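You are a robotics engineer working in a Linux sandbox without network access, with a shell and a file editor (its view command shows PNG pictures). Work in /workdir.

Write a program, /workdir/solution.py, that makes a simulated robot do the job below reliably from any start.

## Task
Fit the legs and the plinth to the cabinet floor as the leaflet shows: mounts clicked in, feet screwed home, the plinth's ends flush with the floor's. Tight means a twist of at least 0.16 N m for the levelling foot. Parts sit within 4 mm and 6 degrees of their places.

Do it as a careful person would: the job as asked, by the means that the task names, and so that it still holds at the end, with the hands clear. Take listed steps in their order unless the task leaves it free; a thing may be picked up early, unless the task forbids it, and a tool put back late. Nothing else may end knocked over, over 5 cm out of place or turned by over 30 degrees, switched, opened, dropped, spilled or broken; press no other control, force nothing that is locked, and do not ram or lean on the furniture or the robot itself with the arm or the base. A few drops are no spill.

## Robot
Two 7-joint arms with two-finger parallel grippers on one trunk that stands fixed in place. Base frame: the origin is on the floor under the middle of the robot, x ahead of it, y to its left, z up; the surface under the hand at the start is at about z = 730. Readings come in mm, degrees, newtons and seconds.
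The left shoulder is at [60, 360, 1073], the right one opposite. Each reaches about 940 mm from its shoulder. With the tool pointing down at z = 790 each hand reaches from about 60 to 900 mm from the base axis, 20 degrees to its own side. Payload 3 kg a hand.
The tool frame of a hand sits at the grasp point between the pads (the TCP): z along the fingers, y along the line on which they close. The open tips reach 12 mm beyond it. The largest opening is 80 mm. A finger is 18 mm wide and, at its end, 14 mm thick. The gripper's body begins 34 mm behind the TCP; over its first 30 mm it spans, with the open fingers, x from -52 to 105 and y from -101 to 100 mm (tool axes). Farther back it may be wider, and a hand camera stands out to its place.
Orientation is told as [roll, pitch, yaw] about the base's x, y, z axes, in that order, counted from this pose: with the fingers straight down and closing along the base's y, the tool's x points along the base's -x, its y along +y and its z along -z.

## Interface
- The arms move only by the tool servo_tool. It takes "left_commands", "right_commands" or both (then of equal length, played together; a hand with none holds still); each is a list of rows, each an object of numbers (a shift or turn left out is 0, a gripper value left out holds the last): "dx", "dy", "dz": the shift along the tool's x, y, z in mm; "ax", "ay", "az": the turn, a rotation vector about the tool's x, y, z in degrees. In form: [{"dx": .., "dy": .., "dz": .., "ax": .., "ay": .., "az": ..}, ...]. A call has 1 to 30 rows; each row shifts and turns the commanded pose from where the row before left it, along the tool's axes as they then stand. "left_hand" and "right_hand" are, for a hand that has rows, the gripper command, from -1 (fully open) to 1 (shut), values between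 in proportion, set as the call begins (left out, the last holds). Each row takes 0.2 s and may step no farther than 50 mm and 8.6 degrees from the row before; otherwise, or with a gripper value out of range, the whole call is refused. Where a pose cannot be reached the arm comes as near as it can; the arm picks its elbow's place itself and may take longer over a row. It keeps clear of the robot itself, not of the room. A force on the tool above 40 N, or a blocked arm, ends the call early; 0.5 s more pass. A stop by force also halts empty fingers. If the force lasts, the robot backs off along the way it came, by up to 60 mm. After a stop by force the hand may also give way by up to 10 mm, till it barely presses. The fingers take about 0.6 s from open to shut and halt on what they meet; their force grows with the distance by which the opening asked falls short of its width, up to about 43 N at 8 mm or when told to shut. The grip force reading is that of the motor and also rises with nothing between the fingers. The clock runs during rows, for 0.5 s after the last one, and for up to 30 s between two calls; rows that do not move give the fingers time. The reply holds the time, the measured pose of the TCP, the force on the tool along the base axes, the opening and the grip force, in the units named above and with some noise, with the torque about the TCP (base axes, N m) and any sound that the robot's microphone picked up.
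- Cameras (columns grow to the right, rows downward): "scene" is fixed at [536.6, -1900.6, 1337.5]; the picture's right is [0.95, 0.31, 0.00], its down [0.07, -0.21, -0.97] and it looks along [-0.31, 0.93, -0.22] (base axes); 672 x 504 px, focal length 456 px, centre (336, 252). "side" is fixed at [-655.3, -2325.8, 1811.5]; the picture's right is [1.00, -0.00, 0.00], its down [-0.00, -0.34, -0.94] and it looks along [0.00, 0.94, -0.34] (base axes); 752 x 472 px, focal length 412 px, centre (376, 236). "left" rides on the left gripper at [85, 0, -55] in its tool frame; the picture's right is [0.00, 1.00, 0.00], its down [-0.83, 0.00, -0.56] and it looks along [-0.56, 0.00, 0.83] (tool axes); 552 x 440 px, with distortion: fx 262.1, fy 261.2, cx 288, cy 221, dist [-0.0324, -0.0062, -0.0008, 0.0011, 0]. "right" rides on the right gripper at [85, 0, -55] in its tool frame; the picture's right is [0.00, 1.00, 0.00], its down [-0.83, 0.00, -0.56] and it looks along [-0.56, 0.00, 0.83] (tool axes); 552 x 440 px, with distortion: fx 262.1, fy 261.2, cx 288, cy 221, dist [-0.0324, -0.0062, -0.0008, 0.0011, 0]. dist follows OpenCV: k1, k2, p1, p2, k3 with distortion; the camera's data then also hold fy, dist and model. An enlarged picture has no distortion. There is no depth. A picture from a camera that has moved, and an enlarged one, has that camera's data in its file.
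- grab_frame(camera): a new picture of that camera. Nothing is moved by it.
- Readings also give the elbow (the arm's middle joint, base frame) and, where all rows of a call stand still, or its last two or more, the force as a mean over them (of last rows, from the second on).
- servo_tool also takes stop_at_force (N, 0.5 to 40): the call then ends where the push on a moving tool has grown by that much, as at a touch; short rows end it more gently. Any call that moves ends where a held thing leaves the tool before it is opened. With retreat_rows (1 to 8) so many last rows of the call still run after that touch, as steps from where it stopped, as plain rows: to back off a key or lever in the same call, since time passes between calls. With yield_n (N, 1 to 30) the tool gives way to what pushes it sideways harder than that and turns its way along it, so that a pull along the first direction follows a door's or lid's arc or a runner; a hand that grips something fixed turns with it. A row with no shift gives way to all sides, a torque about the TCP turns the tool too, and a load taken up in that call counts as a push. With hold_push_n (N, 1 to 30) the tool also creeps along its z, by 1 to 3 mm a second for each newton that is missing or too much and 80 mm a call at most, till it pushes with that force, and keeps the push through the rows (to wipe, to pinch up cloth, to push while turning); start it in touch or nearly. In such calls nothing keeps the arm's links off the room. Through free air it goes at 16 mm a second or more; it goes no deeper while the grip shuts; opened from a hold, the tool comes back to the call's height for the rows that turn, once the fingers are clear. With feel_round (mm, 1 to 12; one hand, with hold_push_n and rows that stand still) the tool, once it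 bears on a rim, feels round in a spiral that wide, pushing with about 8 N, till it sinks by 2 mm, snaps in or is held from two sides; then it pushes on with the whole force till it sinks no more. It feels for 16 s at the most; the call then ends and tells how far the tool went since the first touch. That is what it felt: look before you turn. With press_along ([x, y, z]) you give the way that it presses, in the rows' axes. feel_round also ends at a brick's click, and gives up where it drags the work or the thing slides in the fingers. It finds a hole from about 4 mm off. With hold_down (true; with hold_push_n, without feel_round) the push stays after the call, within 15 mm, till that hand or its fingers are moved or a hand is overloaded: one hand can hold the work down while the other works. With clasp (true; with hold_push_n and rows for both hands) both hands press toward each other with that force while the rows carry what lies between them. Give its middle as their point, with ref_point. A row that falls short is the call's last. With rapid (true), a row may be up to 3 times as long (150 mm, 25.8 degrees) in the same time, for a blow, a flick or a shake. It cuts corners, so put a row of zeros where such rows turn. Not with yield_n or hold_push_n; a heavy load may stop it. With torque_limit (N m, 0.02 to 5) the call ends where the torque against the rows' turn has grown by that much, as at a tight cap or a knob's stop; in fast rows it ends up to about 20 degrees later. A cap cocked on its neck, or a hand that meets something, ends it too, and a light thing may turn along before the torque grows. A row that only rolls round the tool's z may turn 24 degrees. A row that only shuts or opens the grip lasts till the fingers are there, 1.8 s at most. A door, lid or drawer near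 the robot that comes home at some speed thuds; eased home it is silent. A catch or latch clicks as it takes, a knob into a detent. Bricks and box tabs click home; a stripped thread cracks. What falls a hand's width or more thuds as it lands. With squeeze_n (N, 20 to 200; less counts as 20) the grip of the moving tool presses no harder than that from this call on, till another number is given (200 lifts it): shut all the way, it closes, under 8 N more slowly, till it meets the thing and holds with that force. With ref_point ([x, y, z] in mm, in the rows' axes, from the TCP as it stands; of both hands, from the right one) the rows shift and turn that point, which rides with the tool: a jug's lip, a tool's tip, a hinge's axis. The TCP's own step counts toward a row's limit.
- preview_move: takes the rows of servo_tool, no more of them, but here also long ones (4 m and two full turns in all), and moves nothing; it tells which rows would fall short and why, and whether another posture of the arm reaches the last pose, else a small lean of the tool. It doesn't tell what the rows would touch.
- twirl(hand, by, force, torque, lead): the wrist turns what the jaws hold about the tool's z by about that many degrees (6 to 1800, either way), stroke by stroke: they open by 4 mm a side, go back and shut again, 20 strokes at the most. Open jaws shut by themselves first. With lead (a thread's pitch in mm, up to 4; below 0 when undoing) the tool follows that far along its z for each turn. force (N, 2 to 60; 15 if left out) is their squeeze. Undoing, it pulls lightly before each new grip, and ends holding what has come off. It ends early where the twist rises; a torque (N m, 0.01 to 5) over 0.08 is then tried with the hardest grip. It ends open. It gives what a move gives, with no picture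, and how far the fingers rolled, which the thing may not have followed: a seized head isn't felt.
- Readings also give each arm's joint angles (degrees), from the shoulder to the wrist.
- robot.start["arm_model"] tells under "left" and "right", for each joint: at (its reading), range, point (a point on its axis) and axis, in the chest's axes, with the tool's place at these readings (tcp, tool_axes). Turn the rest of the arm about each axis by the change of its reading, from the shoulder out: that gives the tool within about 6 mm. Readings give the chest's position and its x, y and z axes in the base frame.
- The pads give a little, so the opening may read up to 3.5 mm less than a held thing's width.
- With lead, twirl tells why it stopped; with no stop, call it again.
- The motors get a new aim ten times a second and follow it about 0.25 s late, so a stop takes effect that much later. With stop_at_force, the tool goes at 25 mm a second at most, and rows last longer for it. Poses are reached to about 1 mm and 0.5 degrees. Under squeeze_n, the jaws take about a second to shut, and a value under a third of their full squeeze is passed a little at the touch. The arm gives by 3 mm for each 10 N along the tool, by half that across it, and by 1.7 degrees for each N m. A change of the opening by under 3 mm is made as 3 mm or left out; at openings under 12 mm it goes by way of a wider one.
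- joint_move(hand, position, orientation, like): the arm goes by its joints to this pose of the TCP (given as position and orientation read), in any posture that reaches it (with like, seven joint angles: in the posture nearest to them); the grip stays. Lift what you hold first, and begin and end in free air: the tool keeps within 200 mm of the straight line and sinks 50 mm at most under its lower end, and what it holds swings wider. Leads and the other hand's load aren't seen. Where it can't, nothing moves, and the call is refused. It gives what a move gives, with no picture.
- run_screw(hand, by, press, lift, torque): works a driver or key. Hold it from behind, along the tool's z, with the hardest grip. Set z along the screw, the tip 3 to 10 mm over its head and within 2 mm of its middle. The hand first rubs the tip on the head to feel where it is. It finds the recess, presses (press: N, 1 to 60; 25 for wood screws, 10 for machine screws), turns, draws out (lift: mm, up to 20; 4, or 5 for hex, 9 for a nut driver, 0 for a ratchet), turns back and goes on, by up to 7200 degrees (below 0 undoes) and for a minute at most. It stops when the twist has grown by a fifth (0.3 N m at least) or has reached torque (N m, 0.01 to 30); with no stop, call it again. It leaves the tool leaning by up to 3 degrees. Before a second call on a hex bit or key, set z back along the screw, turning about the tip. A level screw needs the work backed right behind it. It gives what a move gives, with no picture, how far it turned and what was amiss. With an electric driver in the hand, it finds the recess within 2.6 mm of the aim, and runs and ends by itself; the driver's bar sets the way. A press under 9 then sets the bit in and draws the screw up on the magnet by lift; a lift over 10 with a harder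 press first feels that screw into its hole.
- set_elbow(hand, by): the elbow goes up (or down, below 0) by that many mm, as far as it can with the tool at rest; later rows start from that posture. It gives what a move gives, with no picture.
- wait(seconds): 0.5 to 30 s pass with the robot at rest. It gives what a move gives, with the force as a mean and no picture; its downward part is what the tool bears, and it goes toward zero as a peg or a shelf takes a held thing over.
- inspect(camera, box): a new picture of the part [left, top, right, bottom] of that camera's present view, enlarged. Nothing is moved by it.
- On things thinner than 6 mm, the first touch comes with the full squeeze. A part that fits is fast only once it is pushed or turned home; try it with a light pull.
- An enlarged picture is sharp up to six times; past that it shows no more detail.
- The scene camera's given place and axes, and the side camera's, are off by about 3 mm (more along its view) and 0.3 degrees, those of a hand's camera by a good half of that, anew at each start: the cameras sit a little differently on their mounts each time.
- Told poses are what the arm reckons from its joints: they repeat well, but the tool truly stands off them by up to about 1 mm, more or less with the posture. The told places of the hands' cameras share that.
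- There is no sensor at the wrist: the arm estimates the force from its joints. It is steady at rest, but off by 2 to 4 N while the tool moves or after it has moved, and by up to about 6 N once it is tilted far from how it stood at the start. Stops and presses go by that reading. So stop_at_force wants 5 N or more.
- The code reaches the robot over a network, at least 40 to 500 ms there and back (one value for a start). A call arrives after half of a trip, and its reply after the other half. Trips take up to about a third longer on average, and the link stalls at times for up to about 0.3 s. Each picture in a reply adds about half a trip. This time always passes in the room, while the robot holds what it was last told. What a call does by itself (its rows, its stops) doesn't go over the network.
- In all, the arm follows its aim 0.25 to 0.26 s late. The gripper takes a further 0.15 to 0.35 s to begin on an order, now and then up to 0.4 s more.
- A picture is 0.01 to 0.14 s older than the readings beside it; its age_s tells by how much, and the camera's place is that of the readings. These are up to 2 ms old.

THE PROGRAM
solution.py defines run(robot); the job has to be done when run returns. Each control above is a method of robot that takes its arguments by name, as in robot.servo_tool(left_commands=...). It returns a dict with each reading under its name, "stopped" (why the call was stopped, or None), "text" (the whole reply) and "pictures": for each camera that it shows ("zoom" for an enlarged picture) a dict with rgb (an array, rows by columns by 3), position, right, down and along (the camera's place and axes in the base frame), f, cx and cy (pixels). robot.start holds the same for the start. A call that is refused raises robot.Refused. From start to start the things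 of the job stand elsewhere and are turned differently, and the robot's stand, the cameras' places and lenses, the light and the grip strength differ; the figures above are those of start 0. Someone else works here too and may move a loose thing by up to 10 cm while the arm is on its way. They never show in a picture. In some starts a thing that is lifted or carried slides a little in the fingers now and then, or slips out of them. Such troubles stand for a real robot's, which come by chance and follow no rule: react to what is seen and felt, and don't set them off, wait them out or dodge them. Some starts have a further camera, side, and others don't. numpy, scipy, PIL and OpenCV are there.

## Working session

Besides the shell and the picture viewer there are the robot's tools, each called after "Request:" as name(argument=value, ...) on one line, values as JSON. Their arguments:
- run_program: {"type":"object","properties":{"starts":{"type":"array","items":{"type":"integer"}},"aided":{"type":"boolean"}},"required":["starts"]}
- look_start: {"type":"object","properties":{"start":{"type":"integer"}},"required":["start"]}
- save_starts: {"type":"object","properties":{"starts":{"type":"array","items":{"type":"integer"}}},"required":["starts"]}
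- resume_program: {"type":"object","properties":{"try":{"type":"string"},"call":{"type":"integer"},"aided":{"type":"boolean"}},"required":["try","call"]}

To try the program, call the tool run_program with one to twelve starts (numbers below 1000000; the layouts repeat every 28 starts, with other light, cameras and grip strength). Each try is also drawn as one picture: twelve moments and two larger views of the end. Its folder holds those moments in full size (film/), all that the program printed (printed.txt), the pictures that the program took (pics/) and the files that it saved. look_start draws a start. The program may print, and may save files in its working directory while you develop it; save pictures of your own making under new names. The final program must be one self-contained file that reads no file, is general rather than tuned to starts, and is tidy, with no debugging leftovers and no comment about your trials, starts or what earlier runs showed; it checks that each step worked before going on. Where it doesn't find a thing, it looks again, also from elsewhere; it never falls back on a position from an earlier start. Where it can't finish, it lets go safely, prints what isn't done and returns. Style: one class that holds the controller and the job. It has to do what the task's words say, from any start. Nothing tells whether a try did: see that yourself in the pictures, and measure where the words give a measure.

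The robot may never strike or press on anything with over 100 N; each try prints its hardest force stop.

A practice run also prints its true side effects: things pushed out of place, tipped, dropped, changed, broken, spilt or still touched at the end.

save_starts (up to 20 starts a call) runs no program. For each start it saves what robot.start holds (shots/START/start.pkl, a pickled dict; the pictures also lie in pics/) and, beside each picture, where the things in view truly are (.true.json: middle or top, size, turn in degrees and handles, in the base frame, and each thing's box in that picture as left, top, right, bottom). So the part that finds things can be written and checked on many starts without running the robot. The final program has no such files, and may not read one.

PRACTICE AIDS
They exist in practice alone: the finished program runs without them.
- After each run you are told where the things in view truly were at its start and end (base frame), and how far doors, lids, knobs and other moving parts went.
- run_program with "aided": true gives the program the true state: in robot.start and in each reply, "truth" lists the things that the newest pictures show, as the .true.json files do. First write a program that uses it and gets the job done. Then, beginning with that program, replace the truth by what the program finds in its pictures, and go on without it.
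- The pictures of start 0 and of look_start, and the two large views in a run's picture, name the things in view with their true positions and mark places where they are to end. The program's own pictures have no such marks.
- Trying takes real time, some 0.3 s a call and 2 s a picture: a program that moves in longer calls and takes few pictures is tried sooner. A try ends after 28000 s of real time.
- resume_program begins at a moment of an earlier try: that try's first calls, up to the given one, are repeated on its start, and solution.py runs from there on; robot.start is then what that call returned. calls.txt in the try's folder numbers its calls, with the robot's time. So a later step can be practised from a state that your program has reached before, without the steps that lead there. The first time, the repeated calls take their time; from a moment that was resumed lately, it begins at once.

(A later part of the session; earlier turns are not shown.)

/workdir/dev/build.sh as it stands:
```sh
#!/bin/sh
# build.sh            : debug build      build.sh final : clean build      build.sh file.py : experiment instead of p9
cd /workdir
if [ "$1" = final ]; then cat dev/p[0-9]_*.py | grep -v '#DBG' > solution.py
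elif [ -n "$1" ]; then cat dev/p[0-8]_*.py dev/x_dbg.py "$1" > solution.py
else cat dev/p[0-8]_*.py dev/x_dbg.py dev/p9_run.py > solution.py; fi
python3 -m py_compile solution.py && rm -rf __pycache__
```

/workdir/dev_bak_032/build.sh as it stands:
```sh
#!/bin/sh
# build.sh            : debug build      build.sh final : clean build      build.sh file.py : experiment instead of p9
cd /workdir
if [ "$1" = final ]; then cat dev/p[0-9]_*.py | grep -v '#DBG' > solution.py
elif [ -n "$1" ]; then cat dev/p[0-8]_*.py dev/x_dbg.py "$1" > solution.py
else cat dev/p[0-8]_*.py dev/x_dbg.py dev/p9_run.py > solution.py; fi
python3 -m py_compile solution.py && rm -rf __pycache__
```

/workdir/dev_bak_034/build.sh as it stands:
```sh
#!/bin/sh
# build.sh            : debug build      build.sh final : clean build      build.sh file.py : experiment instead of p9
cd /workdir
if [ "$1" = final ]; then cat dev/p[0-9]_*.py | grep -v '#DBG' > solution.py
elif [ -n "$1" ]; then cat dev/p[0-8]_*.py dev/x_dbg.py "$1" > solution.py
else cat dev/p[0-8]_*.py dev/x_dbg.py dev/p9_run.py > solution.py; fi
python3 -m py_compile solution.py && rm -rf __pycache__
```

```bash
cd /workdir; sed -n 461,920p dev/p5_ctrl.py
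```

```text
    def plan(self, thing, targets, most_slant, like=None, room=None):
        """The best way to grip a part so that it can be put in one of the target poses, or None."""
        room, options = room or self.room([thing]), []
        moves = np.array(targets or [thing.pose]) @ inverse(thing.pose)
        usable = [grasp for grasp in grasps(thing, most_slant) if headroom(moves @ grasp.tool).max() > -6]
        for grasp, hand in product(usable, HANDS):
            strain = self.strain(hand, grasp.tool @ pose(position=-10 * Z))
            if strain == np.inf and most_slant is None:
                strain = 2 + self.strain(hand, shifted(grasp.tool, 14 * unit(self.shoulder[hand] - grasp.tool[:3, 3])))
            cost = grasp.cost + strain + 0.3 * (hand != self.hand) + (0 if like is None else 0.03 * angle(like, grasp.tool))
            options.append((cost, hand, grasp))
        best, least, since = None, np.inf, 0
        for cost, hand, grasp in sorted(options, key=lambda option: option[0]):
            if cost >= least or since > 30:
                break
            for extra, tool, opening in self.holds(room, hand, grasp):
                if cost + extra < least and grips_cleanly(thing, tool, grasp):
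                    extra += self.placing(room, hand, inverse(tool) @ thing.pose, grasp.width, targets)[0] if targets else 0
                    since += best is not None
                    if cost + extra < least:
                        least, best = cost + extra, Record(**{**vars(grasp), "cost": cost + extra, "tool": tool},
                                                           thing=thing, hand=hand, opening=opening)
        return best

    def free_spots(self, thing, hands):
        """Places on the open table, in easy reach of these hands, to set a part down."""
        free = ndimage.distance_transform_edt(self.room([thing])[0] <= TABLE) * CELL
        near = {hand: np.hypot(GRID_X[:, None] - at[0], GRID_Y - at[1]) for hand, at in self.shoulder.items()}
        easy = {hand: (away > 350) & (away < 740) for hand, away in near.items()}
        usable = zone(middle(self.floor), -325, 100, -510, 510) & (free > 45) & np.any([easy[hand] for hand in hands], 0)
        worth = (np.minimum(free, 85) + 12 * (easy["left"] & easy["right"]) + 0.01 * GRID_X[:, None]
                 - 0.02 * np.abs(GRID_Y - middle(thing)[1])) * usable
        spots = []
        while len(spots) < 6 and worth.max() > 0:
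            row, column = np.unravel_index(worth.argmax(), worth.shape)
            spots.append(np.array([GRID_X[row], GRID_Y[column]]))
            worth[np.hypot(GRID_X[:, None] - spots[-1][0], GRID_Y - spots[-1][1]) < 70] = 0
        return spots

    def homes(self, kind, seat):
        """The poses in which a part sits right on a seat."""
        fit, stack = FITS[kind], self.fitted[seat]
        if fit.on == "floor":
            base = apply(self.floor.pose, (*SEATS[seat], 0))
        else:
            base = (stack[fit.on].pose if fit.on in stack else self.homes(fit.on, seat)[0])[:3, 3]
        return [pose(self.floor.pose[:3, :3] @ turn(Z, yaw), base + fit.height * Z) for yaw in fit.yaws]

    # ------------------------------------------------------------ handling parts

    def check_grip(self):
        if not max(self.held.width - 10, 4.5) < self.gap() < self.held.width + 4:
            raise RuntimeError(f"the {self.held.kind} isn't between the fingers")

    def pick(self, plan, targets, most_slant):
        """Looks at a part from close by and takes it up. False if the look leaves no way to take it."""
        thing = plan.thing
        for _ in range(3):
            dbg_plan(plan)  #DBG
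            self.travel(plan.hand, shifted(plan.tool, 65 * plan.back), 80)
            self.examine(thing)
            before, plan = plan, self.plan(thing, targets, most_slant, like=plan.tool)
            if not plan:
                return False
            if plan.hand == before.hand and angle(plan.tool, before.tool) < 25:
                break
        self.take(plan)
        return True

    def grip(self, plan):
        """Comes down round a thing and shuts the fingers on it."""
        thing = plan.thing
        self.travel(plan.hand, shifted(plan.tool, 65 * plan.back), plan.opening)
        above = max(corners(thing)[:, 2].max() - plan.tool[2, 3] + 22, 30)
        self.move(shifted(plan.tool, above * plan.back), step=10)
        if not any(self.lower(plan.tool, step=5) < 1.5 for _ in range(2)):
            self.setbacks.append(plan.tool)
            raise RuntimeError(f"the fingers met something on the way to a {thing.kind}")
        self.set_fingers(0)
        self.held, thing.grip = thing, inverse(plan.tool) @ thing.pose
        thing.width, thing.hand, thing.firm = plan.width, plan.hand, plan.firm
        self.check_grip()

    def take(self, plan):
        """Grips a loose thing and lifts it."""
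        self.loose, plan.thing.stack = [other for other in self.loose if other is not plan.thing], None
        self.grip(plan)
        self.rise(40, step=10)
        self.check_grip()

    def bring(self, targets, height, aside=0.0):
        """Carries the held part over the best of its target poses, which it returns.

        To clear the camera's view it stays aside by that much, or higher up where the arm doesn't reach so far.
        """
        held, room = self.held, self.room()
        like = self.tool() if min(apart(self.tool()[:3, 3], target[:3, 3]) for target in targets) < 70 else None
        target = self.placing(room, self.hand, held.grip, held.width, targets, like)[1]
        if target is None:
            raise RuntimeError(f"the hand has no room to put the {held.kind} in place")
        tool = target @ inverse(held.grip)
        stops = [shifted(tool, (height + 1.3 * (aside - away)) * Z - away * unit(tool[:3, 0] * [1, 1, 0]))
                 for away in (aside, aside / 2, 0)]
        self.travel(self.hand, next((stop for stop in stops if self.strain(self.hand, stop) < np.inf), stops[-1]))
        self.check_grip()
        return target

    def release(self):
        """Opens the fingers and lifts them off."""
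        self.ease()
        self.set_fingers(self.held.width + 10)
        self.held = None
        self.rise(65, step=15)

    def set_down(self, targets):
        """Sets the held part down on the table."""
        held = self.held
        self.bring(targets, 50)
        self.see_held()
        goal = self.bring(targets, 40) @ inverse(held.grip)
        self.move(shifted(goal, 8 * Z), step=10)
        self.lower(shifted(goal, -6 * Z))
        held.pose, held.moves = self.tool() @ held.grip, held.moves + 1
        self.loose.append(held)
        self.release()
        self.examine(held)

    def table_poses(self, thing, hands, rotations):
        return [resting(thing.kind, turn(Z, yaw) @ rotation, spot, TABLE)
                for spot in self.free_spots(thing, hands) for rotation in rotations for yaw in range(0, 360, 30)]

    def fetch(self, thing, hands=HANDS):
        """Sets a part down in the clear, in reach of these hands and as upright as one move allows."""
        for rotations in straightenings(thing) if self.plan(thing, [], None) else []:
            targets = self.table_poses(thing, hands, rotations)
            plan = targets and self.plan(thing, targets, None)
            if plan:
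                if self.pick(plan, targets, None):
                    self.set_down(targets)
                return True
        return False

    def plan_shove(self, thing):
        """The best straight move with shut fingers that takes a part toward the open and into reach, or None."""
        room, whole, workplace = self.room([thing]), self.room(), self.workplace()
        clutter, options = ndimage.uniform_filter(room[0], 55), []
        for bearing in range(0, 360, 30):
            way = turn(Z, bearing) @ X
            length = free_run(room, thing, way)
            end = middle(thing) + length * way
            if length >= 15 and workplace[cells(end + 30 * way)]:
                far = min(apart(end, shoulder) for shoulder in self.shoulder.values())
                outcome = clutter[cells(end)][0] / 3 + max(far - 740, 0) / 5 - length / 20
                options += [(outcome + cost + self.strain(hand, tool), hand, tool, run)
                            for cost, tool, run in shoves(thing, way, length) for hand in HANDS]
        for cost, hand, tool, run in sorted(options, key=lambda option: option[0]):
            if max(cost, self.strain(hand, shifted(tool, run))) < np.inf and all(
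                    self.crowding(room if share or run[2] else whole, hand, shifted(tool, share * run), 0) < np.inf
                    for share in np.linspace(0, 1, 9)):
                return Record(hand=hand, tool=tool, end=shifted(tool, run))
        return None

    def shove(self, thing):
        """Pushes a part toward the open. False if there is no way to."""
        plan = self.plan_shove(thing)
        if plan:
            dbg(f"shove {thing.kind} {plan.hand} {ps(plan.tool)} -> {np.round(plan.end[:3, 3])}")  #DBG
            self.setbacks.append(plan.tool)
            self.travel(plan.hand, shifted(plan.tool, 65 * Z), 0)
            if any(self.lower(plan.tool, step=5) < 3 for _ in range(2)):
                self.servo(self.path([plan.end], 3.5), touching=True, stop_at_force=14)
            self.loose, self.upset = [other for other in self.loose if other is not thing], True
        return bool(plan)

    def make_way(self, things, hands=HANDS):
        """Fetches one of these parts, or else a neighbour that is in the hand's way, or else pushes one free."""
        neighbours = [other for other in self.loose if other.moves < 2
                      and any(0 < apart(middle(other), middle(thing)) < 130 for thing in things)]
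        options = [(thing, hands) for thing in things] + [(thing, HANDS) for thing in things * (hands != HANDS) + neighbours]
        if not any(self.fetch(*option) for option in sorted(options, key=lambda option: option[0].moves // 3)):
            self.doubts += [(thing.kind, middle(thing)) for thing in things]
            if not any(self.shove(thing) for thing in things):
                raise RuntimeError("no part that is needed can be gripped")

    def recover(self):
        """Gets the hand clear and empty. A part that may have caught in its seat stays there; others are put down."""
        self.hand = self.held.hand if self.held else self.hand
        held, self.held = self.held if self.gap() > 4 else None, None
        self.aim[self.hand] = shifted(self.tool(), -max(self.force()[2], 0) / STIFFNESS * Z)
        self.ease()
        if held and held.stack is not None:
            held.stack[held.kind] = held
            self.lower(shifted(self.aim[self.hand], -10 * Z), 1)
        elif held:
            self.rise(max(CRUISE - self.tool()[2, 3], 0), step=20)
            held.pose = self.tool() @ held.grip
            if held is self.plinth:
                held.pose, held.in_clips, ends = self.stand, False, [held.taken]
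            else:
                ends = [tool_pose([*spot, TABLE + 20], yaw_and_tilt(self.tool())[0]) for spot in self.free_spots(held, [self.hand])]
            for end in ends[:1]:
                self.travel(self.hand, shifted(end, 90 * Z))
                self.lower(shifted(end, -6 * Z))
        if held:
            self.ease()
            self.set_fingers(self.gap() + 12)
        self.rise(max(CRUISE - self.tool()[2, 3], 0), step=20)

    # ------------------------------------------------------------ fitting

    def support(self, seat):
        """The thing that takes the held part on this seat."""
        return self.fitted[seat].get(FITS[self.held.kind].on, self.floor)

    def see_support(self, view, under, above):
        """Fits the pose of the floor or of a fitted part, which the held part in this pose partly hides; None if unseen."""
        view.blockers += [(SHAPES[self.held.kind], above)] + placed(thing for thing in [self.floor] + self.assembly() if thing is not under)
        slack = [0.05, 0.05, 0.3, 3, 3, 3] if under is self.floor else [0.3, 0.3, 0.5, 3, 3, 3]
        at, score = best_fit([view], under.kind, [under.pose], slack)
        dbg_fit(view, "seat", under.kind, at, score, under.pose)  #DBG
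        return at if score > SURE[under.kind] - 0.08 else None

    def sight(self, seat):
        """Sees the held part and its seat in one picture, so that the camera's errors cancel; returns the home."""
        held, under = self.held, self.support(seat)
        for attempt in range(4):
            home = self.bring(self.homes(held.kind, seat), FITS[held.kind].rim + 35, 30 + 12 * (attempt // 2))
            rim = home[:3, 3] + (21 * Z if under.kind == "mount" else 0)
            part = apply(self.tool() @ held.grip, SHAPES[held.kind].middle * (held.kind != "leg"))
            view, grip = self.look((rim + part) / 2, 125), held.grip
            self.see_held(view)
            at = self.see_support(view, under, self.tool() @ held.grip)
            if at is not None and distance(grip, held.grip) < 6 and angle(grip, held.grip) < 7:
                return shifted(home, apply(at @ inverse(under.pose), rim) - rim)
        for thing in list(self.fitted[seat].values())[-1:]:
            thing.seen = False
        raise RuntimeError(f"the seat for a {held.kind} wasn't seen")

    def side_viewpoints(self, target, under):
        """Poses from which the idle hand sees a point from low down, across the working hand's line of sight."""
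        other, room, options = OTHER[self.hand], self.room(), []
        sight = unit(self.tool()[:3, 0] * [1, 1, 0])
        blockers = placed(thing for thing in self.standing() if thing is not under and thing is not self.floor)
        blockers.append((box_body(PALM_BOXES), self.tool()))
        points = target + np.c_[np.tile(circle(18, sides=6), (2, 1)), np.repeat([-8, 8], 6)]
        for slope, bearing, away in product((10, 17, 25), range(0, 360, 15), (320, 390)):
            tool, toward = viewpoint(target, away, slope, bearing), turn(Z, bearing) @ X
            aslant, inward = abs(toward @ sight), toward[1] * SIDE[self.hand]
            if aslant < 0.72 and inward > 0.2 and self.strain(other, tool) < np.inf:
                covered = blocked(Record(pose=tool @ CAMERA, blockers=blockers), points).mean()
                options.append((self.strain(other, tool) + 10 * covered + 3 * aslant + slope / 20 + away / 200 - inward, tool))
        options.sort(key=lambda option: option[0])
        return (tool for _, tool in options if self.crowding(room, other, tool, 80) == 0)

    def post_idle_hand(self, tool):
        """Takes the idle hand to a pose while the working hand stays where it is. False if there is no way."""
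        hand, self.hand = self.hand, OTHER[self.hand]
        try:
            return self.go_over(tool, 80)
        finally:
            self.hand = hand

    def way_home(self, view, under, home):
        """The held part's pose in a picture and the way from there to its home; None if either isn't seen."""
        held, tool = self.held, self.tool()
        starts = [tool @ pose(turn(Y, swing)) @ held.grip for swing in (0, 3, -3)]
        part, score = best_fit([view], held.kind, starts, [0.05, 5, 0.05, 2.5, 2.5, 2.5], tool[:3, :3])
        dbg_fit(view, "line", held.kind, part, score, tool @ held.grip)  #DBG
        at = self.see_support(view, under, part) if score > SURE[held.kind] - 0.12 else None
        return None if at is None else (part, apply(at @ inverse(under.pose), home) - part[:3, 3])

    def line_up(self, seat):
        """The way home for the part that hovers over a seat, seen by the idle hand from the side and by its own."""
        held, under = self.held, self.support(seat)
        home = self.homes(held.kind, seat)[0][:3, 3]
        rim = home + (21 * Z if under.kind == "mount" else 0)
        own = self.look(rim, 110)
        self.see_held(own)
        front = self.way_home(own, under, home)
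        for tool in islice(self.side_viewpoints(rim, under), 0, 20, 4):
            view = self.post_idle_hand(tool) and self.look(rim, 75, OTHER[self.hand])
            side = view and self.way_home(view, under, home)
            if side:
                break
            self.setbacks.append(tool)
        else:
            raise RuntimeError(f"the {held.kind} and its seat weren't seen from the side")
        rays = [unit(rim - each.pose[:3, 3]) for each in (own, view)]
        lines = [unit(np.cross(Z, ray)) for ray in rays]
        lines.append(np.cross(rays[1], lines[1]))
        shares = [lines[0] @ (front or side)[1] * bool(front), lines[1] @ side[1], lines[2] @ side[1]]
        held.grip[:3, :3] = self.tool()[:3, :3].T @ side[0][:3, :3]
        return np.linalg.solve(lines, shares)

    def enter(self, home, stack):
        """Brings the held part down onto or into its seat. True if it has gone in."""
        held, fit = self.held, FITS[self.held.kind]
        goal = home @ inverse(held.grip)
        self.hover(shifted(goal, (fit.rim + 5) * Z), 0.17 if fit.on == "mount" else 0.3)
        held.pose, held.stack, self.sounds = home, stack if held.kind in ("clip", "foot") else None, ""
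        if held.kind == "clip":
            self.bear_down(fit.push, self.tool()[2, 3] - goal[2, 3] - fit.rim)
            dbg(f"bear {np.round((self.tool() @ held.grip - home)[:3, 3], 2).tolist()} {self.force()}")  #DBG
            self.press(fit.push)
        else:
            any(self.lower(shifted(goal, -4 * Z), 1) < fit.rim + 1.5 for _ in range(2))
        self.check_grip()
        dbg(f"enter {held.kind} {np.round((self.tool() @ held.grip - home)[:3, 3], 2).tolist()} (rim {fit.rim}) {self.force()}")  #DBG
        for again in (False, True):
            if again:
                self.ease()
                self.see_held()
            if (self.tool() @ held.grip - home)[2, 3] < fit.rim - fit.bite:
                return True
        self.rise(5)
        return False

    def insert(self, seat):
        """Gets the held part into its seat. One that has caught on the rim is never pulled off."""
        held, rim = self.held, FITS[self.held.kind].rim
        for attempt in range(8):
            if not attempt or held.kind == "mount":
                home = shifted(self.sight(seat), 0.3 * attempt * turn(Z, 137 * attempt) @ X)
                self.move(*(shifted(home @ inverse(held.grip), (rim + height) * Z) for height in (16, 6)), step=10)
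            if held.kind == "clip" or (attempt and held.kind != "mount"):
                way = self.line_up(seat)
                dbg(f"way {np.round(way + rim * Z, 2)}")  #DBG
                if attempt and way[2] + rim > -2:
                    self.lower(shifted(self.aim[self.hand], -10 * Z), 1)
                    return
                home, held.stack = pose(home[:3, :3], (self.tool() @ held.grip)[:3, 3] + way), None
            if attempt < 7 and self.enter(home, self.fitted[seat]):
                return
        raise RuntimeError(f"the {held.kind} found no way in")

    def centre_on_foot(self):
        """Lets go of the foot on its leg and stands the tool on its axis. Looks from opposite sides cancel the camera's errors."""
        foot, seen = self.held, []
        disc = apply(self.tool() @ foot.grip, 8 * Z)
        self.set_fingers(66)
        for yaw in self.wrist_midway(self.hand, disc) + np.array([-90, 90]):
            self.move(tool_pose(disc, yaw), step=5)
            view, start = self.look(disc, 100), pose(position=disc - 8 * Z)
            at, score = best_fit([view], "foot", [start], [0.05, 0.05, 0.01, 3, 3, 3])
            dbg_fit(view, "centre", "foot", at, score, start)  #DBG
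            if score < SEEN["foot"]:
                raise RuntimeError("a foot doesn't stand on its leg")
            seen.append(at[:2, 3])
        self.hover(tool_pose([*np.mean(seen, 0), disc[2]], yaw), 0.3)

    def screw_home(self):
        """Screws in the foot that stands between the fingers; True if it has come tight."""
        self.centre_on_foot()
        for _ in range(5):
            stopped = self.command("twirl", hand=self.hand, by=720, force=10, torque=FOOT_TWIST, lead=FOOT_PITCH)
            self.aim[self.hand] = self.tool()
            if stopped:
                return "torque" in stopped
        return False

    def drive(self, stack):
        """Pushes or screws the held part home, and with it the mount under it, and lets go."""
        held, mount = self.held, stack["mount"]
        push = FITS[held.kind if mount.fast else "mount"].push
        if self.force()[2] < 10:
            self.bear_down(push)
        self.press(push, 10)
        if not mount.fast and "snap" not in self.sounds:
            self.servo(self.path([shifted(self.aim[self.hand], -3 * Z)] * 4, 1), touching=True)
        dbg(f"pressed {np.round((self.tool() @ held.grip - held.pose)[:3, 3], 2)} {self.force()} {self.sounds}")  #DBG
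        mount.fast = mount.fast or "snap" in self.sounds or held is not mount or held.tries > 0
        if not held.fast and held.kind == "foot":
            self.ease()
            held.fast = self.screw_home()
            dbg(f"screwed {np.round((self.tool() @ held.grip - held.pose)[:3, 3], 2)}")  #DBG
        held.tries += 1
        self.release()

    def secure(self, stack):
        """Looks whether the newest part on a seat sits right. One that is high or not fast is driven home again."""
        thing = list(stack.values())[-1]
        kind, tool = thing.kind, thing.pose @ inverse(thing.grip)
        if kind == "foot":
            near = thing.hand == self.hand and apart(tool[:3, 3], self.tool()[:3, 3]) < 10
            tool = tool_pose(apply(thing.pose, 8 * Z), yaw_and_tilt(self.tool() if near else tool)[0])
        for height, slack in ((65, [1, 1, 2, 1, 1, 7]), (95, [4, 4, 4, 3, 3, 7])):
            self.travel(thing.hand, shifted(tool, height * Z), 80 if height > 65 else thing.width + 10)
            view = self.look(middle(thing), 115)
            view.blockers += placed(other for other in [self.floor] + self.assembly() if other is not thing)
            at, score = best_fit([view], kind, [shifted(thing.pose, dz * Z) for dz in (0, 7, 14, 21)], slack)
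            dbg_fit(view, "fitted", kind, at, score, thing.pose)  #DBG
            if score > SURE[kind] - 0.1:
                break
        if score < SEEN[kind] or (kind == "mount" and apart(at[:3, 3], thing.pose[:3, 3]) > 5):
            del stack[kind]
            for other in list(stack.values())[-1:]:
                other.seen = False
            raise RuntimeError(f"a {kind} isn't in its seat")
        high = max(at[2, 3] - thing.pose[2, 3], 0)
        thing.seen = high < 2.5
        if high > FITS[kind].rim - 1 and stack[FITS[kind].on if kind != "mount" else kind].fast:
            thing.pose = at
            self.loose.append(stack.pop(kind))
        elif not (thing.seen and all(part.fast for part in stack.values())):
            thing.fast, thing.seen, self.sounds = thing.fast and (thing.seen or kind in ("clip", "leg")), False, ""
            home, thing.pose = thing.pose, shifted(thing.pose, high * Z)
            try:
                self.grip(Record(thing=thing, hand=thing.hand, tool=shifted(tool, high * Z), back=Z, width=thing.width,
                                 opening=thing.width + 14, firm=True))
            finally:
                thing.pose = home
            self.drive(stack)

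    def fit_part(self, kind):
        """One try to fit the next part of a kind, or to bring one to where it can be taken."""
        seats = [seat for seat in (FRONT if kind == "clip" else range(len(SEATS))) if kind not in self.fitted[seat]]
        homes, slant = self.homes(kind, seats[0]), FITS[kind].slant
        things = [thing for thing in self.loose if thing.kind == kind]
        if not things:
            raise RuntimeError(f"no {kind} was seen")
        fallen = [thing for thing in self.loose if (np.abs(middle(thing) - middle(self.floor)) < [105, 165, 150]).all()]
        if any(thing.kind != kind for thing in fallen):
            return self.make_way(fallen)
        things = fallen or things

        def targets(thing):
            return homes + [home @ pose(turn(Z, 90)) for home in homes if kind == "mount" and not thing.pegs_known]

        plans = [plan for plan in (self.plan(thing, targets(thing), slant) for thing in things) if plan]
        if not plans:
            hands = tuple(hand for hand in HANDS if apart(self.shoulder[hand], homes[0][:3, 3]) < 785)
            return self.make_way(things, hands or HANDS)
        plan = min(plans, key=lambda plan: plan.cost)
        thing = plan.thing
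        if not self.pick(plan, targets(thing), slant):
            return
        if kind == "mount" and not thing.pegs_known:
            self.see_pegs()
        room = self.room()
        costs = {seat: self.placing(room, self.hand, thing.grip, thing.width, self.homes(kind, seat))[0] for seat in seats}
        seat = min(seats, key=lambda seat: costs[seat] + (seat in FRONT))
        if costs[seat] == np.inf:
            return self.set_down(self.table_poses(thing, [self.hand], [np.eye(3)]))
        thing.fast, thing.seen, thing.tries = kind in ("clip", "leg"), False, 0
        self.insert(seat)
        thing.stack, self.fitted[seat][kind] = self.fitted[seat], thing
        self.drive(self.fitted[seat])

    def bring_near(self):
        """Fetches one leg or foot that the hands couldn't take once the legs stand in the way. False if there is none."""
        later = [Record(kind=kind, pose=self.homes(kind, seat)[0]) for kind in ("leg", "foot") for seat in range(len(SEATS))]
        room = self.room(self.loose, later)
        plans = [(thing, self.plan(thing, [], FITS[thing.kind].slant, room=room)) for thing in self.loose if thing.moves < 2]
        awkward = [thing for thing, plan in plans if not plan or plan.cost > 3]
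        dbg(f"awkward {[(t.kind, np.round(middle(t)).tolist(), p and round(p.cost, 1)) for t, p in plans if not p or p.cost > 2]}")  #DBG
        awkward.sort(key=lambda thing: (thing.kind != "leg", middle(thing)[0]))
        return any(self.fetch(thing) for thing in awkward)
```

```bash
cd /workdir; cat dev/p6_plinth.py dev/p7_work.py dev/p9_run.py dev/x_dbg.py dev/lg.sh
```

```text
    # ------------------------------------------------------------ the plinth

    def plinth_homes(self):
        centre = np.mean([self.fitted[seat]["mount"].pose[:3, 3] for seat in FRONT], 0)
        return [pose(self.floor.pose[:3, :3], centre) @ pose(turn(Z, yaw), (-CHANNEL, 0, PLATE + 3.1)) for yaw in (0, 180)]

    def see_plinth(self, expected):
        """The plinth's pose at the clips, by how it stands to one of them in the idle hand's pictures from the front."""
        viewer, room = OTHER[self.hand], self.room()
        along = max(SEATS[seat][1] * SIDE[viewer] for seat in FRONT) * SIDE[viewer]
        clip = self.plinth_homes()[0] @ pose(turn(Z, 180), (CHANNEL, along, -3.1))
        target = np.r_[clip[0, 3] - CHANNEL, clip[1, 3] + 20 * SIDE[viewer], (clip[2, 3] + expected[2, 3]) / 2 + 35]
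        options = [(bearing / 15 + slope / 30 + away / 200, viewpoint(target, away, slope, -bearing * SIDE[viewer]))
                   for slope, bearing, away in product((35, 45, 55, 65), (22, 32, 45), (330, 400))]
        pivot = pose(position=69 * Z)
        starts = [expected @ pivot @ pose(turn(X, swing)) @ inverse(pivot) for swing in (0, 1.5, -1.5, 3, -3, 5, -5, 8, -8, 12, -12)]
        for _ in range(4):
            tool = min(options, key=lambda option: option[0] + self.strain(viewer, option[1])
                       + 3 * self.crowding(room, viewer, option[1], 80))[1]
            if not self.post_idle_hand(tool):
                continue
            wide, close = self.look(hand=viewer), self.look(target, 170, viewer)
            hands = close.blockers
            wide.blockers = close.blockers = hands + placed(self.fitted[seat]["clip"] for seat in FRONT)
            at, score = best_fit([wide, close], "plinth", starts, [5, 0.2, 0.1, 0.02, 6, 6], enough=SURE["plinth"])
            for view in (wide, close): dbg_fit(view, "plinth", "plinth", at, score, expected)  #DBG
            close.blockers = hands + [(SHAPES["plinth"], at)] + placed(thing for thing in self.assembly() if thing.kind != "clip")
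            seen, sure = best_fit([close], "clip", [clip], [0.02] * 4 + [3, 3])
            dbg_fit(close, "plinth", "clip", seen, sure, clip)  #DBG
            if score > SEEN["plinth"] and sure > SEEN["clip"]:
                return shifted(at, (clip - seen)[:3, 3])
            self.setbacks.append(tool)
        raise RuntimeError("the plinth wasn't seen at its clips")

    def plinth_misses(self, at):
        """How far the plinth stands out along the floor, and how far its higher end lies above the channel's bottom."""
        ends = apply(inverse(self.plinth_homes()[0]) @ at, [[0, -150, 0], [0, 150, 0]])
        dbg(f"plinth misses {np.round(ends - [[0, y, 0] for y in np.sign(ends[:, 1]) * 150], 1).tolist()}")  #DBG
        return ends[:, 1].mean(), ends[:, 2].max()

    def take_plinth(self):
        """Looks at the plinth from just above it and lifts it out of its stand, or out of the clips."""
        plinth, homes = self.plinth, self.plinth_homes()
        room = self.room([plinth])
        plan = self.plan(plinth, homes, 46, room=room)
        if plan:
            dbg_plan(plan)  #DBG
            self.travel(plan.hand, shifted(plan.tool, 65 * plan.back), 80)
            view = self.look()
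            starts = [plinth.pose @ pose(turn(Z, yaw)) for yaw in (0, 1, -1)]
            at, score = best_fit([view], "plinth", starts, [0.05, 0.05, 1, 4, 4, 0.5])
            dbg_fit(view, "stand", "plinth", at, score, plinth.pose)  #DBG
            if score < SEEN["plinth"]:
                self.setbacks.append(plan.tool)
                raise RuntimeError("the plinth isn't where it was")
            plinth.pose, self.stand = at, self.stand if plinth.in_clips else at
            plan = self.plan(plinth, homes, 46, like=plan.tool, room=room)
        if not plan:
            return self.make_way([thing for thing in self.loose if apart(middle(thing), middle(plinth)) < 250])
        if not plinth.in_clips:
            plinth.taken = plan.tool
        self.take(plan)

    def see_held_plinth(self):
        """Updates the held plinth's pose in the hand; True if it is as expected."""
        plinth, grip = self.held, self.held.grip
        seen = inverse(self.tool()) @ self.see_plinth(self.tool() @ grip)
        swing = turn_between(grip, seen)[1]
        plinth.grip = pose(turn(Y, swing) @ grip[:3, :3], [seen[0, 3], grip[1, 3], seen[2, 3]])
        dbg(f"plinth in hand {np.round((seen - grip)[:3, 3], 1)} {np.round(turn_between(grip, seen), 1)}")  #DBG
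        return distance(grip, plinth.grip) < 3 and abs(swing) < 1

    def set_plinth(self):
        """Leans the held plinth against the clips' tall backs, which lines it up with their channels, and pushes it down."""
        plinth, back = self.held, self.floor.pose[:3, 0]
        home = self.bring(self.plinth_homes(), 58)
        for attempt in range(4):
            for _ in range(3):
                steady = self.see_held_plinth()
                goal = home @ inverse(plinth.grip)
                self.move(shifted(goal, 45 * Z - 5 * back), step=10)
                if steady:
                    break
            self.move(shifted(goal, 23 * Z - 5 * back), step=4)
            for height in (23, 8):
                self.servo(self.path([shifted(goal, height * Z + (4 + attempt) * back)], 1.5), touching=True)
                dbg(f"plinth {height} {np.round((self.tool() - goal)[:3, 3], 1)} {np.round(turn_between(goal, self.tool()), 1)} {self.force()}")  #DBG
            self.ease()
            self.press(18, 14)
            dbg(f"plinth pressed {np.round((self.tool() - goal)[:3, 3], 1)} {np.round(turn_between(goal, self.tool()), 1)} {self.force()}")  #DBG
            self.ease()
            self.check_grip()
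            self.see_held_plinth()
            along, high = self.plinth_misses(self.tool() @ plinth.grip)
            if abs(along) < 1.9 and high < 3:
                plinth.pose, plinth.in_clips = shifted(home, along * self.floor.pose[:3, 1]), True
                return self.release()
            self.move(shifted(goal, 45 * Z), step=4)
        raise RuntimeError("the plinth didn't go into its clips")

    def fit_plinth(self):
        """One try to fit the plinth, and a look whether it sits right with the hand off it."""
        plinth = self.plinth
        if plinth.in_clips:
            plinth.pose = self.see_plinth(plinth.pose)
            along, high = self.plinth_misses(plinth.pose)
            plinth.seen = abs(along) < 2.8 and high < 3.3
        if not plinth.seen:
            self.take_plinth()
            if self.held:
                self.set_plinth()
    # ------------------------------------------------------------ the whole job

    def count(self, kind):
        return sum(kind in stack for stack in self.fitted)

    def left_to_do(self):
        done = [thing.kind for thing in self.assembly() if thing.seen and thing.fast]
        left = [kind for kind, count in NEEDED.items() for _ in range(count - done.count(kind))]
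        return left + ["plinth"] * (not (self.plinth and self.plinth.seen))

    def advance(self):
        """Does the next step of the job."""
        if self.upset:
            self.recover()
            self.survey()
            self.upset = False
        doubtful = [stack for stack in self.fitted if not all(thing.seen and thing.fast for thing in stack.values())]
        kind = self.left_to_do()[0]
        if doubtful:
            self.secure(doubtful[0])
        elif kind == "plinth":
            self.fit_plinth()
        elif kind != "leg" or self.count("leg") or not self.bring_near():
            self.fit_part(kind)

    def work(self):
        """Advances till the job is done or no longer gets on; after a setback the table is surveyed again."""
        for hand in reversed(HANDS):
            self.hand = hand
            self.move(shifted(self.tool(), (PARKED[hand][2, 3] - self.tool()[2, 3]) * Z), PARKED[hand], opening=80)
        self.carry_on()

    def carry_on(self):
        least, idle = np.inf, 0
        while self.left_to_do() and idle < 22:
            idle = 0 if len(self.left_to_do()) < least else idle + 1
            least = min(least, len(self.left_to_do()))
            dbg_state(self)  #DBG
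            try:
                self.advance()
            except (RuntimeError, self.robot.Refused) as trouble:
                print(f"Setback: {trouble}.")
                self.upset = True
        try:
            self.recover()
            self.travel(self.hand, PARKED[self.hand], 80)
        except (RuntimeError, self.robot.Refused) as trouble:
            print(f"The hand couldn't be parked: {trouble}.")
        print("Not done: " + ", ".join(self.left_to_do()) if self.left_to_do() else "Done.")


def run(robot):
    Fitter(robot).work()

import pickle,time
DBG=Record(n=0,t=0.0,calls=0,truth={},t0=time.time())
def dbg(m): open('log.txt','a').write(f"[{DBG.t:5.0f}s] {m}\n")
def dbg0(m): print(f"[{DBG.t:5.0f}s] {m}",flush=True)
def ps(T): return f"{np.round(T[:3,3],1).tolist()} yaw {heading(T[:3,0]):.1f} lean {lean(T):.1f}"
def dbg_reply(s,name,a):
    r=s.reading; DBG.t=r['time']; h=s.hand
    line=f"  {name} {h} {r[h+'_position']} F{r[h+'_ft_force']} gap {r[h+'_finger_gap']} {r.get('heard') or ''} {r['stopped'] or ''}"
    with open('moves.txt','a') as o: o.write(f"{DBG.t:7.1f} {line} {r[h+'_orientation']} {[k for k in a if 'commands' not in k]}\n")
    if r.get('heard') or name=='twirl' or (r['stopped'] and 'stop_at_force' not in a): dbg(line[:200])
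def dbg_state(s):
    d={k:v for k,v in vars(s).items() if k not in('robot','reading')}
    pickle.dump(d,open(f"state_{s.reading['time']:06.1f}.pkl",'wb'))
def resumed(robot,path):
    f=Fitter.__new__(Fitter); vars(f).update(pickle.load(open(path,'rb'))); f.robot=robot; f.reading=robot.start
    for k in ('seen','in_clips'): vars(f.plinth).setdefault(k,False)
    return f
def dbg_things(s):
    dbg('floor '+ps(s.floor.pose)+' plinth '+ps(s.plinth.pose))
    dbg(' '.join(f"{t.kind}({middle(t)[0]:.0f},{middle(t)[1]:.0f},{middle(t)[2]:.0f}{',l%d'%lean(t.pose) if lean(t.pose)>5 else ''};{t.score:.2f})" for t in sorted(s.loose,key=lambda t:t.kind)))
def dbg_plan(p):
    y,t=yaw_and_tilt(p.tool); dbg(f"pick {p.thing.kind} {np.round(middle(p.thing)).tolist()} lean {lean(p.thing.pose):.0f} {p.hand} yaw {y:.0f} tilt {np.linalg.norm(t):.0f} z {p.tool[2,3]:.1f} cost {p.cost:.1f} real {time.time()-DBG.t0:.0f}")
def dbg_fit(v,tag,kind,at,score,start):
    DBG.n+=1
    tr=''
    if tag in('study','examine','examine-all') and DBG.truth:
        c=apply(at,SHAPES[kind].middle); t=min(DBG.truth,key=lambda t:np.linalg.norm(np.array(t['centre'])-c))
        tr=f" at {np.round(c).tolist()} l{lean(at):.0f} true {t['name'][-5:]} {np.round(np.array(t['centre'])-c).tolist()} l{t.get('tilt')}" if tag=='study' or lean(at)>5 else ''
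    im=(((v.rgb/255.)**0.6*255)).astype(np.uint8)[:,:,::-1].copy()
    f=match_edges(v,SHAPES[kind],at,1.0)
    if f:
        for p,m,c in zip(project(v,f.points),f.miss,f.clarity):
            col=(0,255,0) if abs(m)<max(0.3,f.grain) and c>0.4 else (0,0,255) if c>0.4 else (255,128,0)
            cv2.circle(im,(int(p[0]*16),int(p[1]*16)),16,col,-1,cv2.LINE_AA,4)
    cv2.putText(im,f"{tag[:20]} {kind} {score:.2f}",(4,34),0,0.6,(0,255,255),2)
    cv2.imwrite(f"f{DBG.n:03d}.jpg",im)
    w=Record(**vars(v)); w.blurred={}; w.rgb=cv2.imencode('.png',v.rgb)[1]
    w.blockers=[(Record(solids=[Record(corners=q.corners,normals=q.normals,offsets=q.offsets) for q in b.solids]),T) for b,T in v.blockers]
    pickle.dump((w,tag,kind,at,score,start),open(f"f{DBG.n:03d}.pkl",'wb'))
    dbg(f"  f{DBG.n:03d} {tag} {kind} {score:.2f} d{np.round(apply(at,SHAPES[kind].middle)-apply(start,SHAPES[kind].middle),1).tolist()} r{np.round(turn_between(start,at),1).tolist()}{tr}")
_print=print
def print(*a):
    dbg(' '.join(map(str,a))); (_print(f"[{DBG.t:.0f}]",*a) if 'Setback' not in a[0] else 0)
def dbg_stray(s,views,things):
    pickle.dump([[(v.pose,v.lens,np.int8(v.news*100),cv2.imencode('.jpg',v.rgb)[1]) for v in views],things],open(f"stray_{DBG.t:06.1f}.pkl",'wb'))

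_make_view=make_view
class Spy:
    def __init__(s,r): s.r=r
    def __getattr__(s,n):
        f=getattr(s.r,n)
        if n not in('inspect','grab_frame'): return f
        def g(**k):
            o=f(**k); t=o.get('truth')
            if isinstance(t,dict): t=t.get('things')
            DBG.truth=[x for x in (t or []) if isinstance(x,dict) and 'centre' in x] or DBG.truth
            return o
        return g
#!/bin/sh
# lg.sh run t0 t1 : log without survey lines
awk -v a=${2:-0} -v b=${3:-99999} '{t=$0; sub(/^\[ */,"",t); t=t+0; if(t>=a && t<=b) print}' /workdir/runs/$1/log.txt | grep -v "^\[[^]]*\] \(floor\|clip(\|foot(\|leg(\|mount(\)" | sed 's/, /,/g; s/  */ /g' | cut -c1-${4:-130}
```

```bash
cd /workdir; dev/build.sh dev/e_drop.py; wc -l solution.py; tail -5 solution.py; cp -r dev dev_bak_035; df -h /workdir | tail -1; du -sh runs
```

```text
1976 solution.py
            self.drop_in -= n * 0.2 + 0.5
        return super().servo(poses, opening, touching, **o)

def run(robot):
    Dropper(Spy(robot)).work()
/dev/vda        252G  5.8G   76G   8% /
4.3G	runs
```

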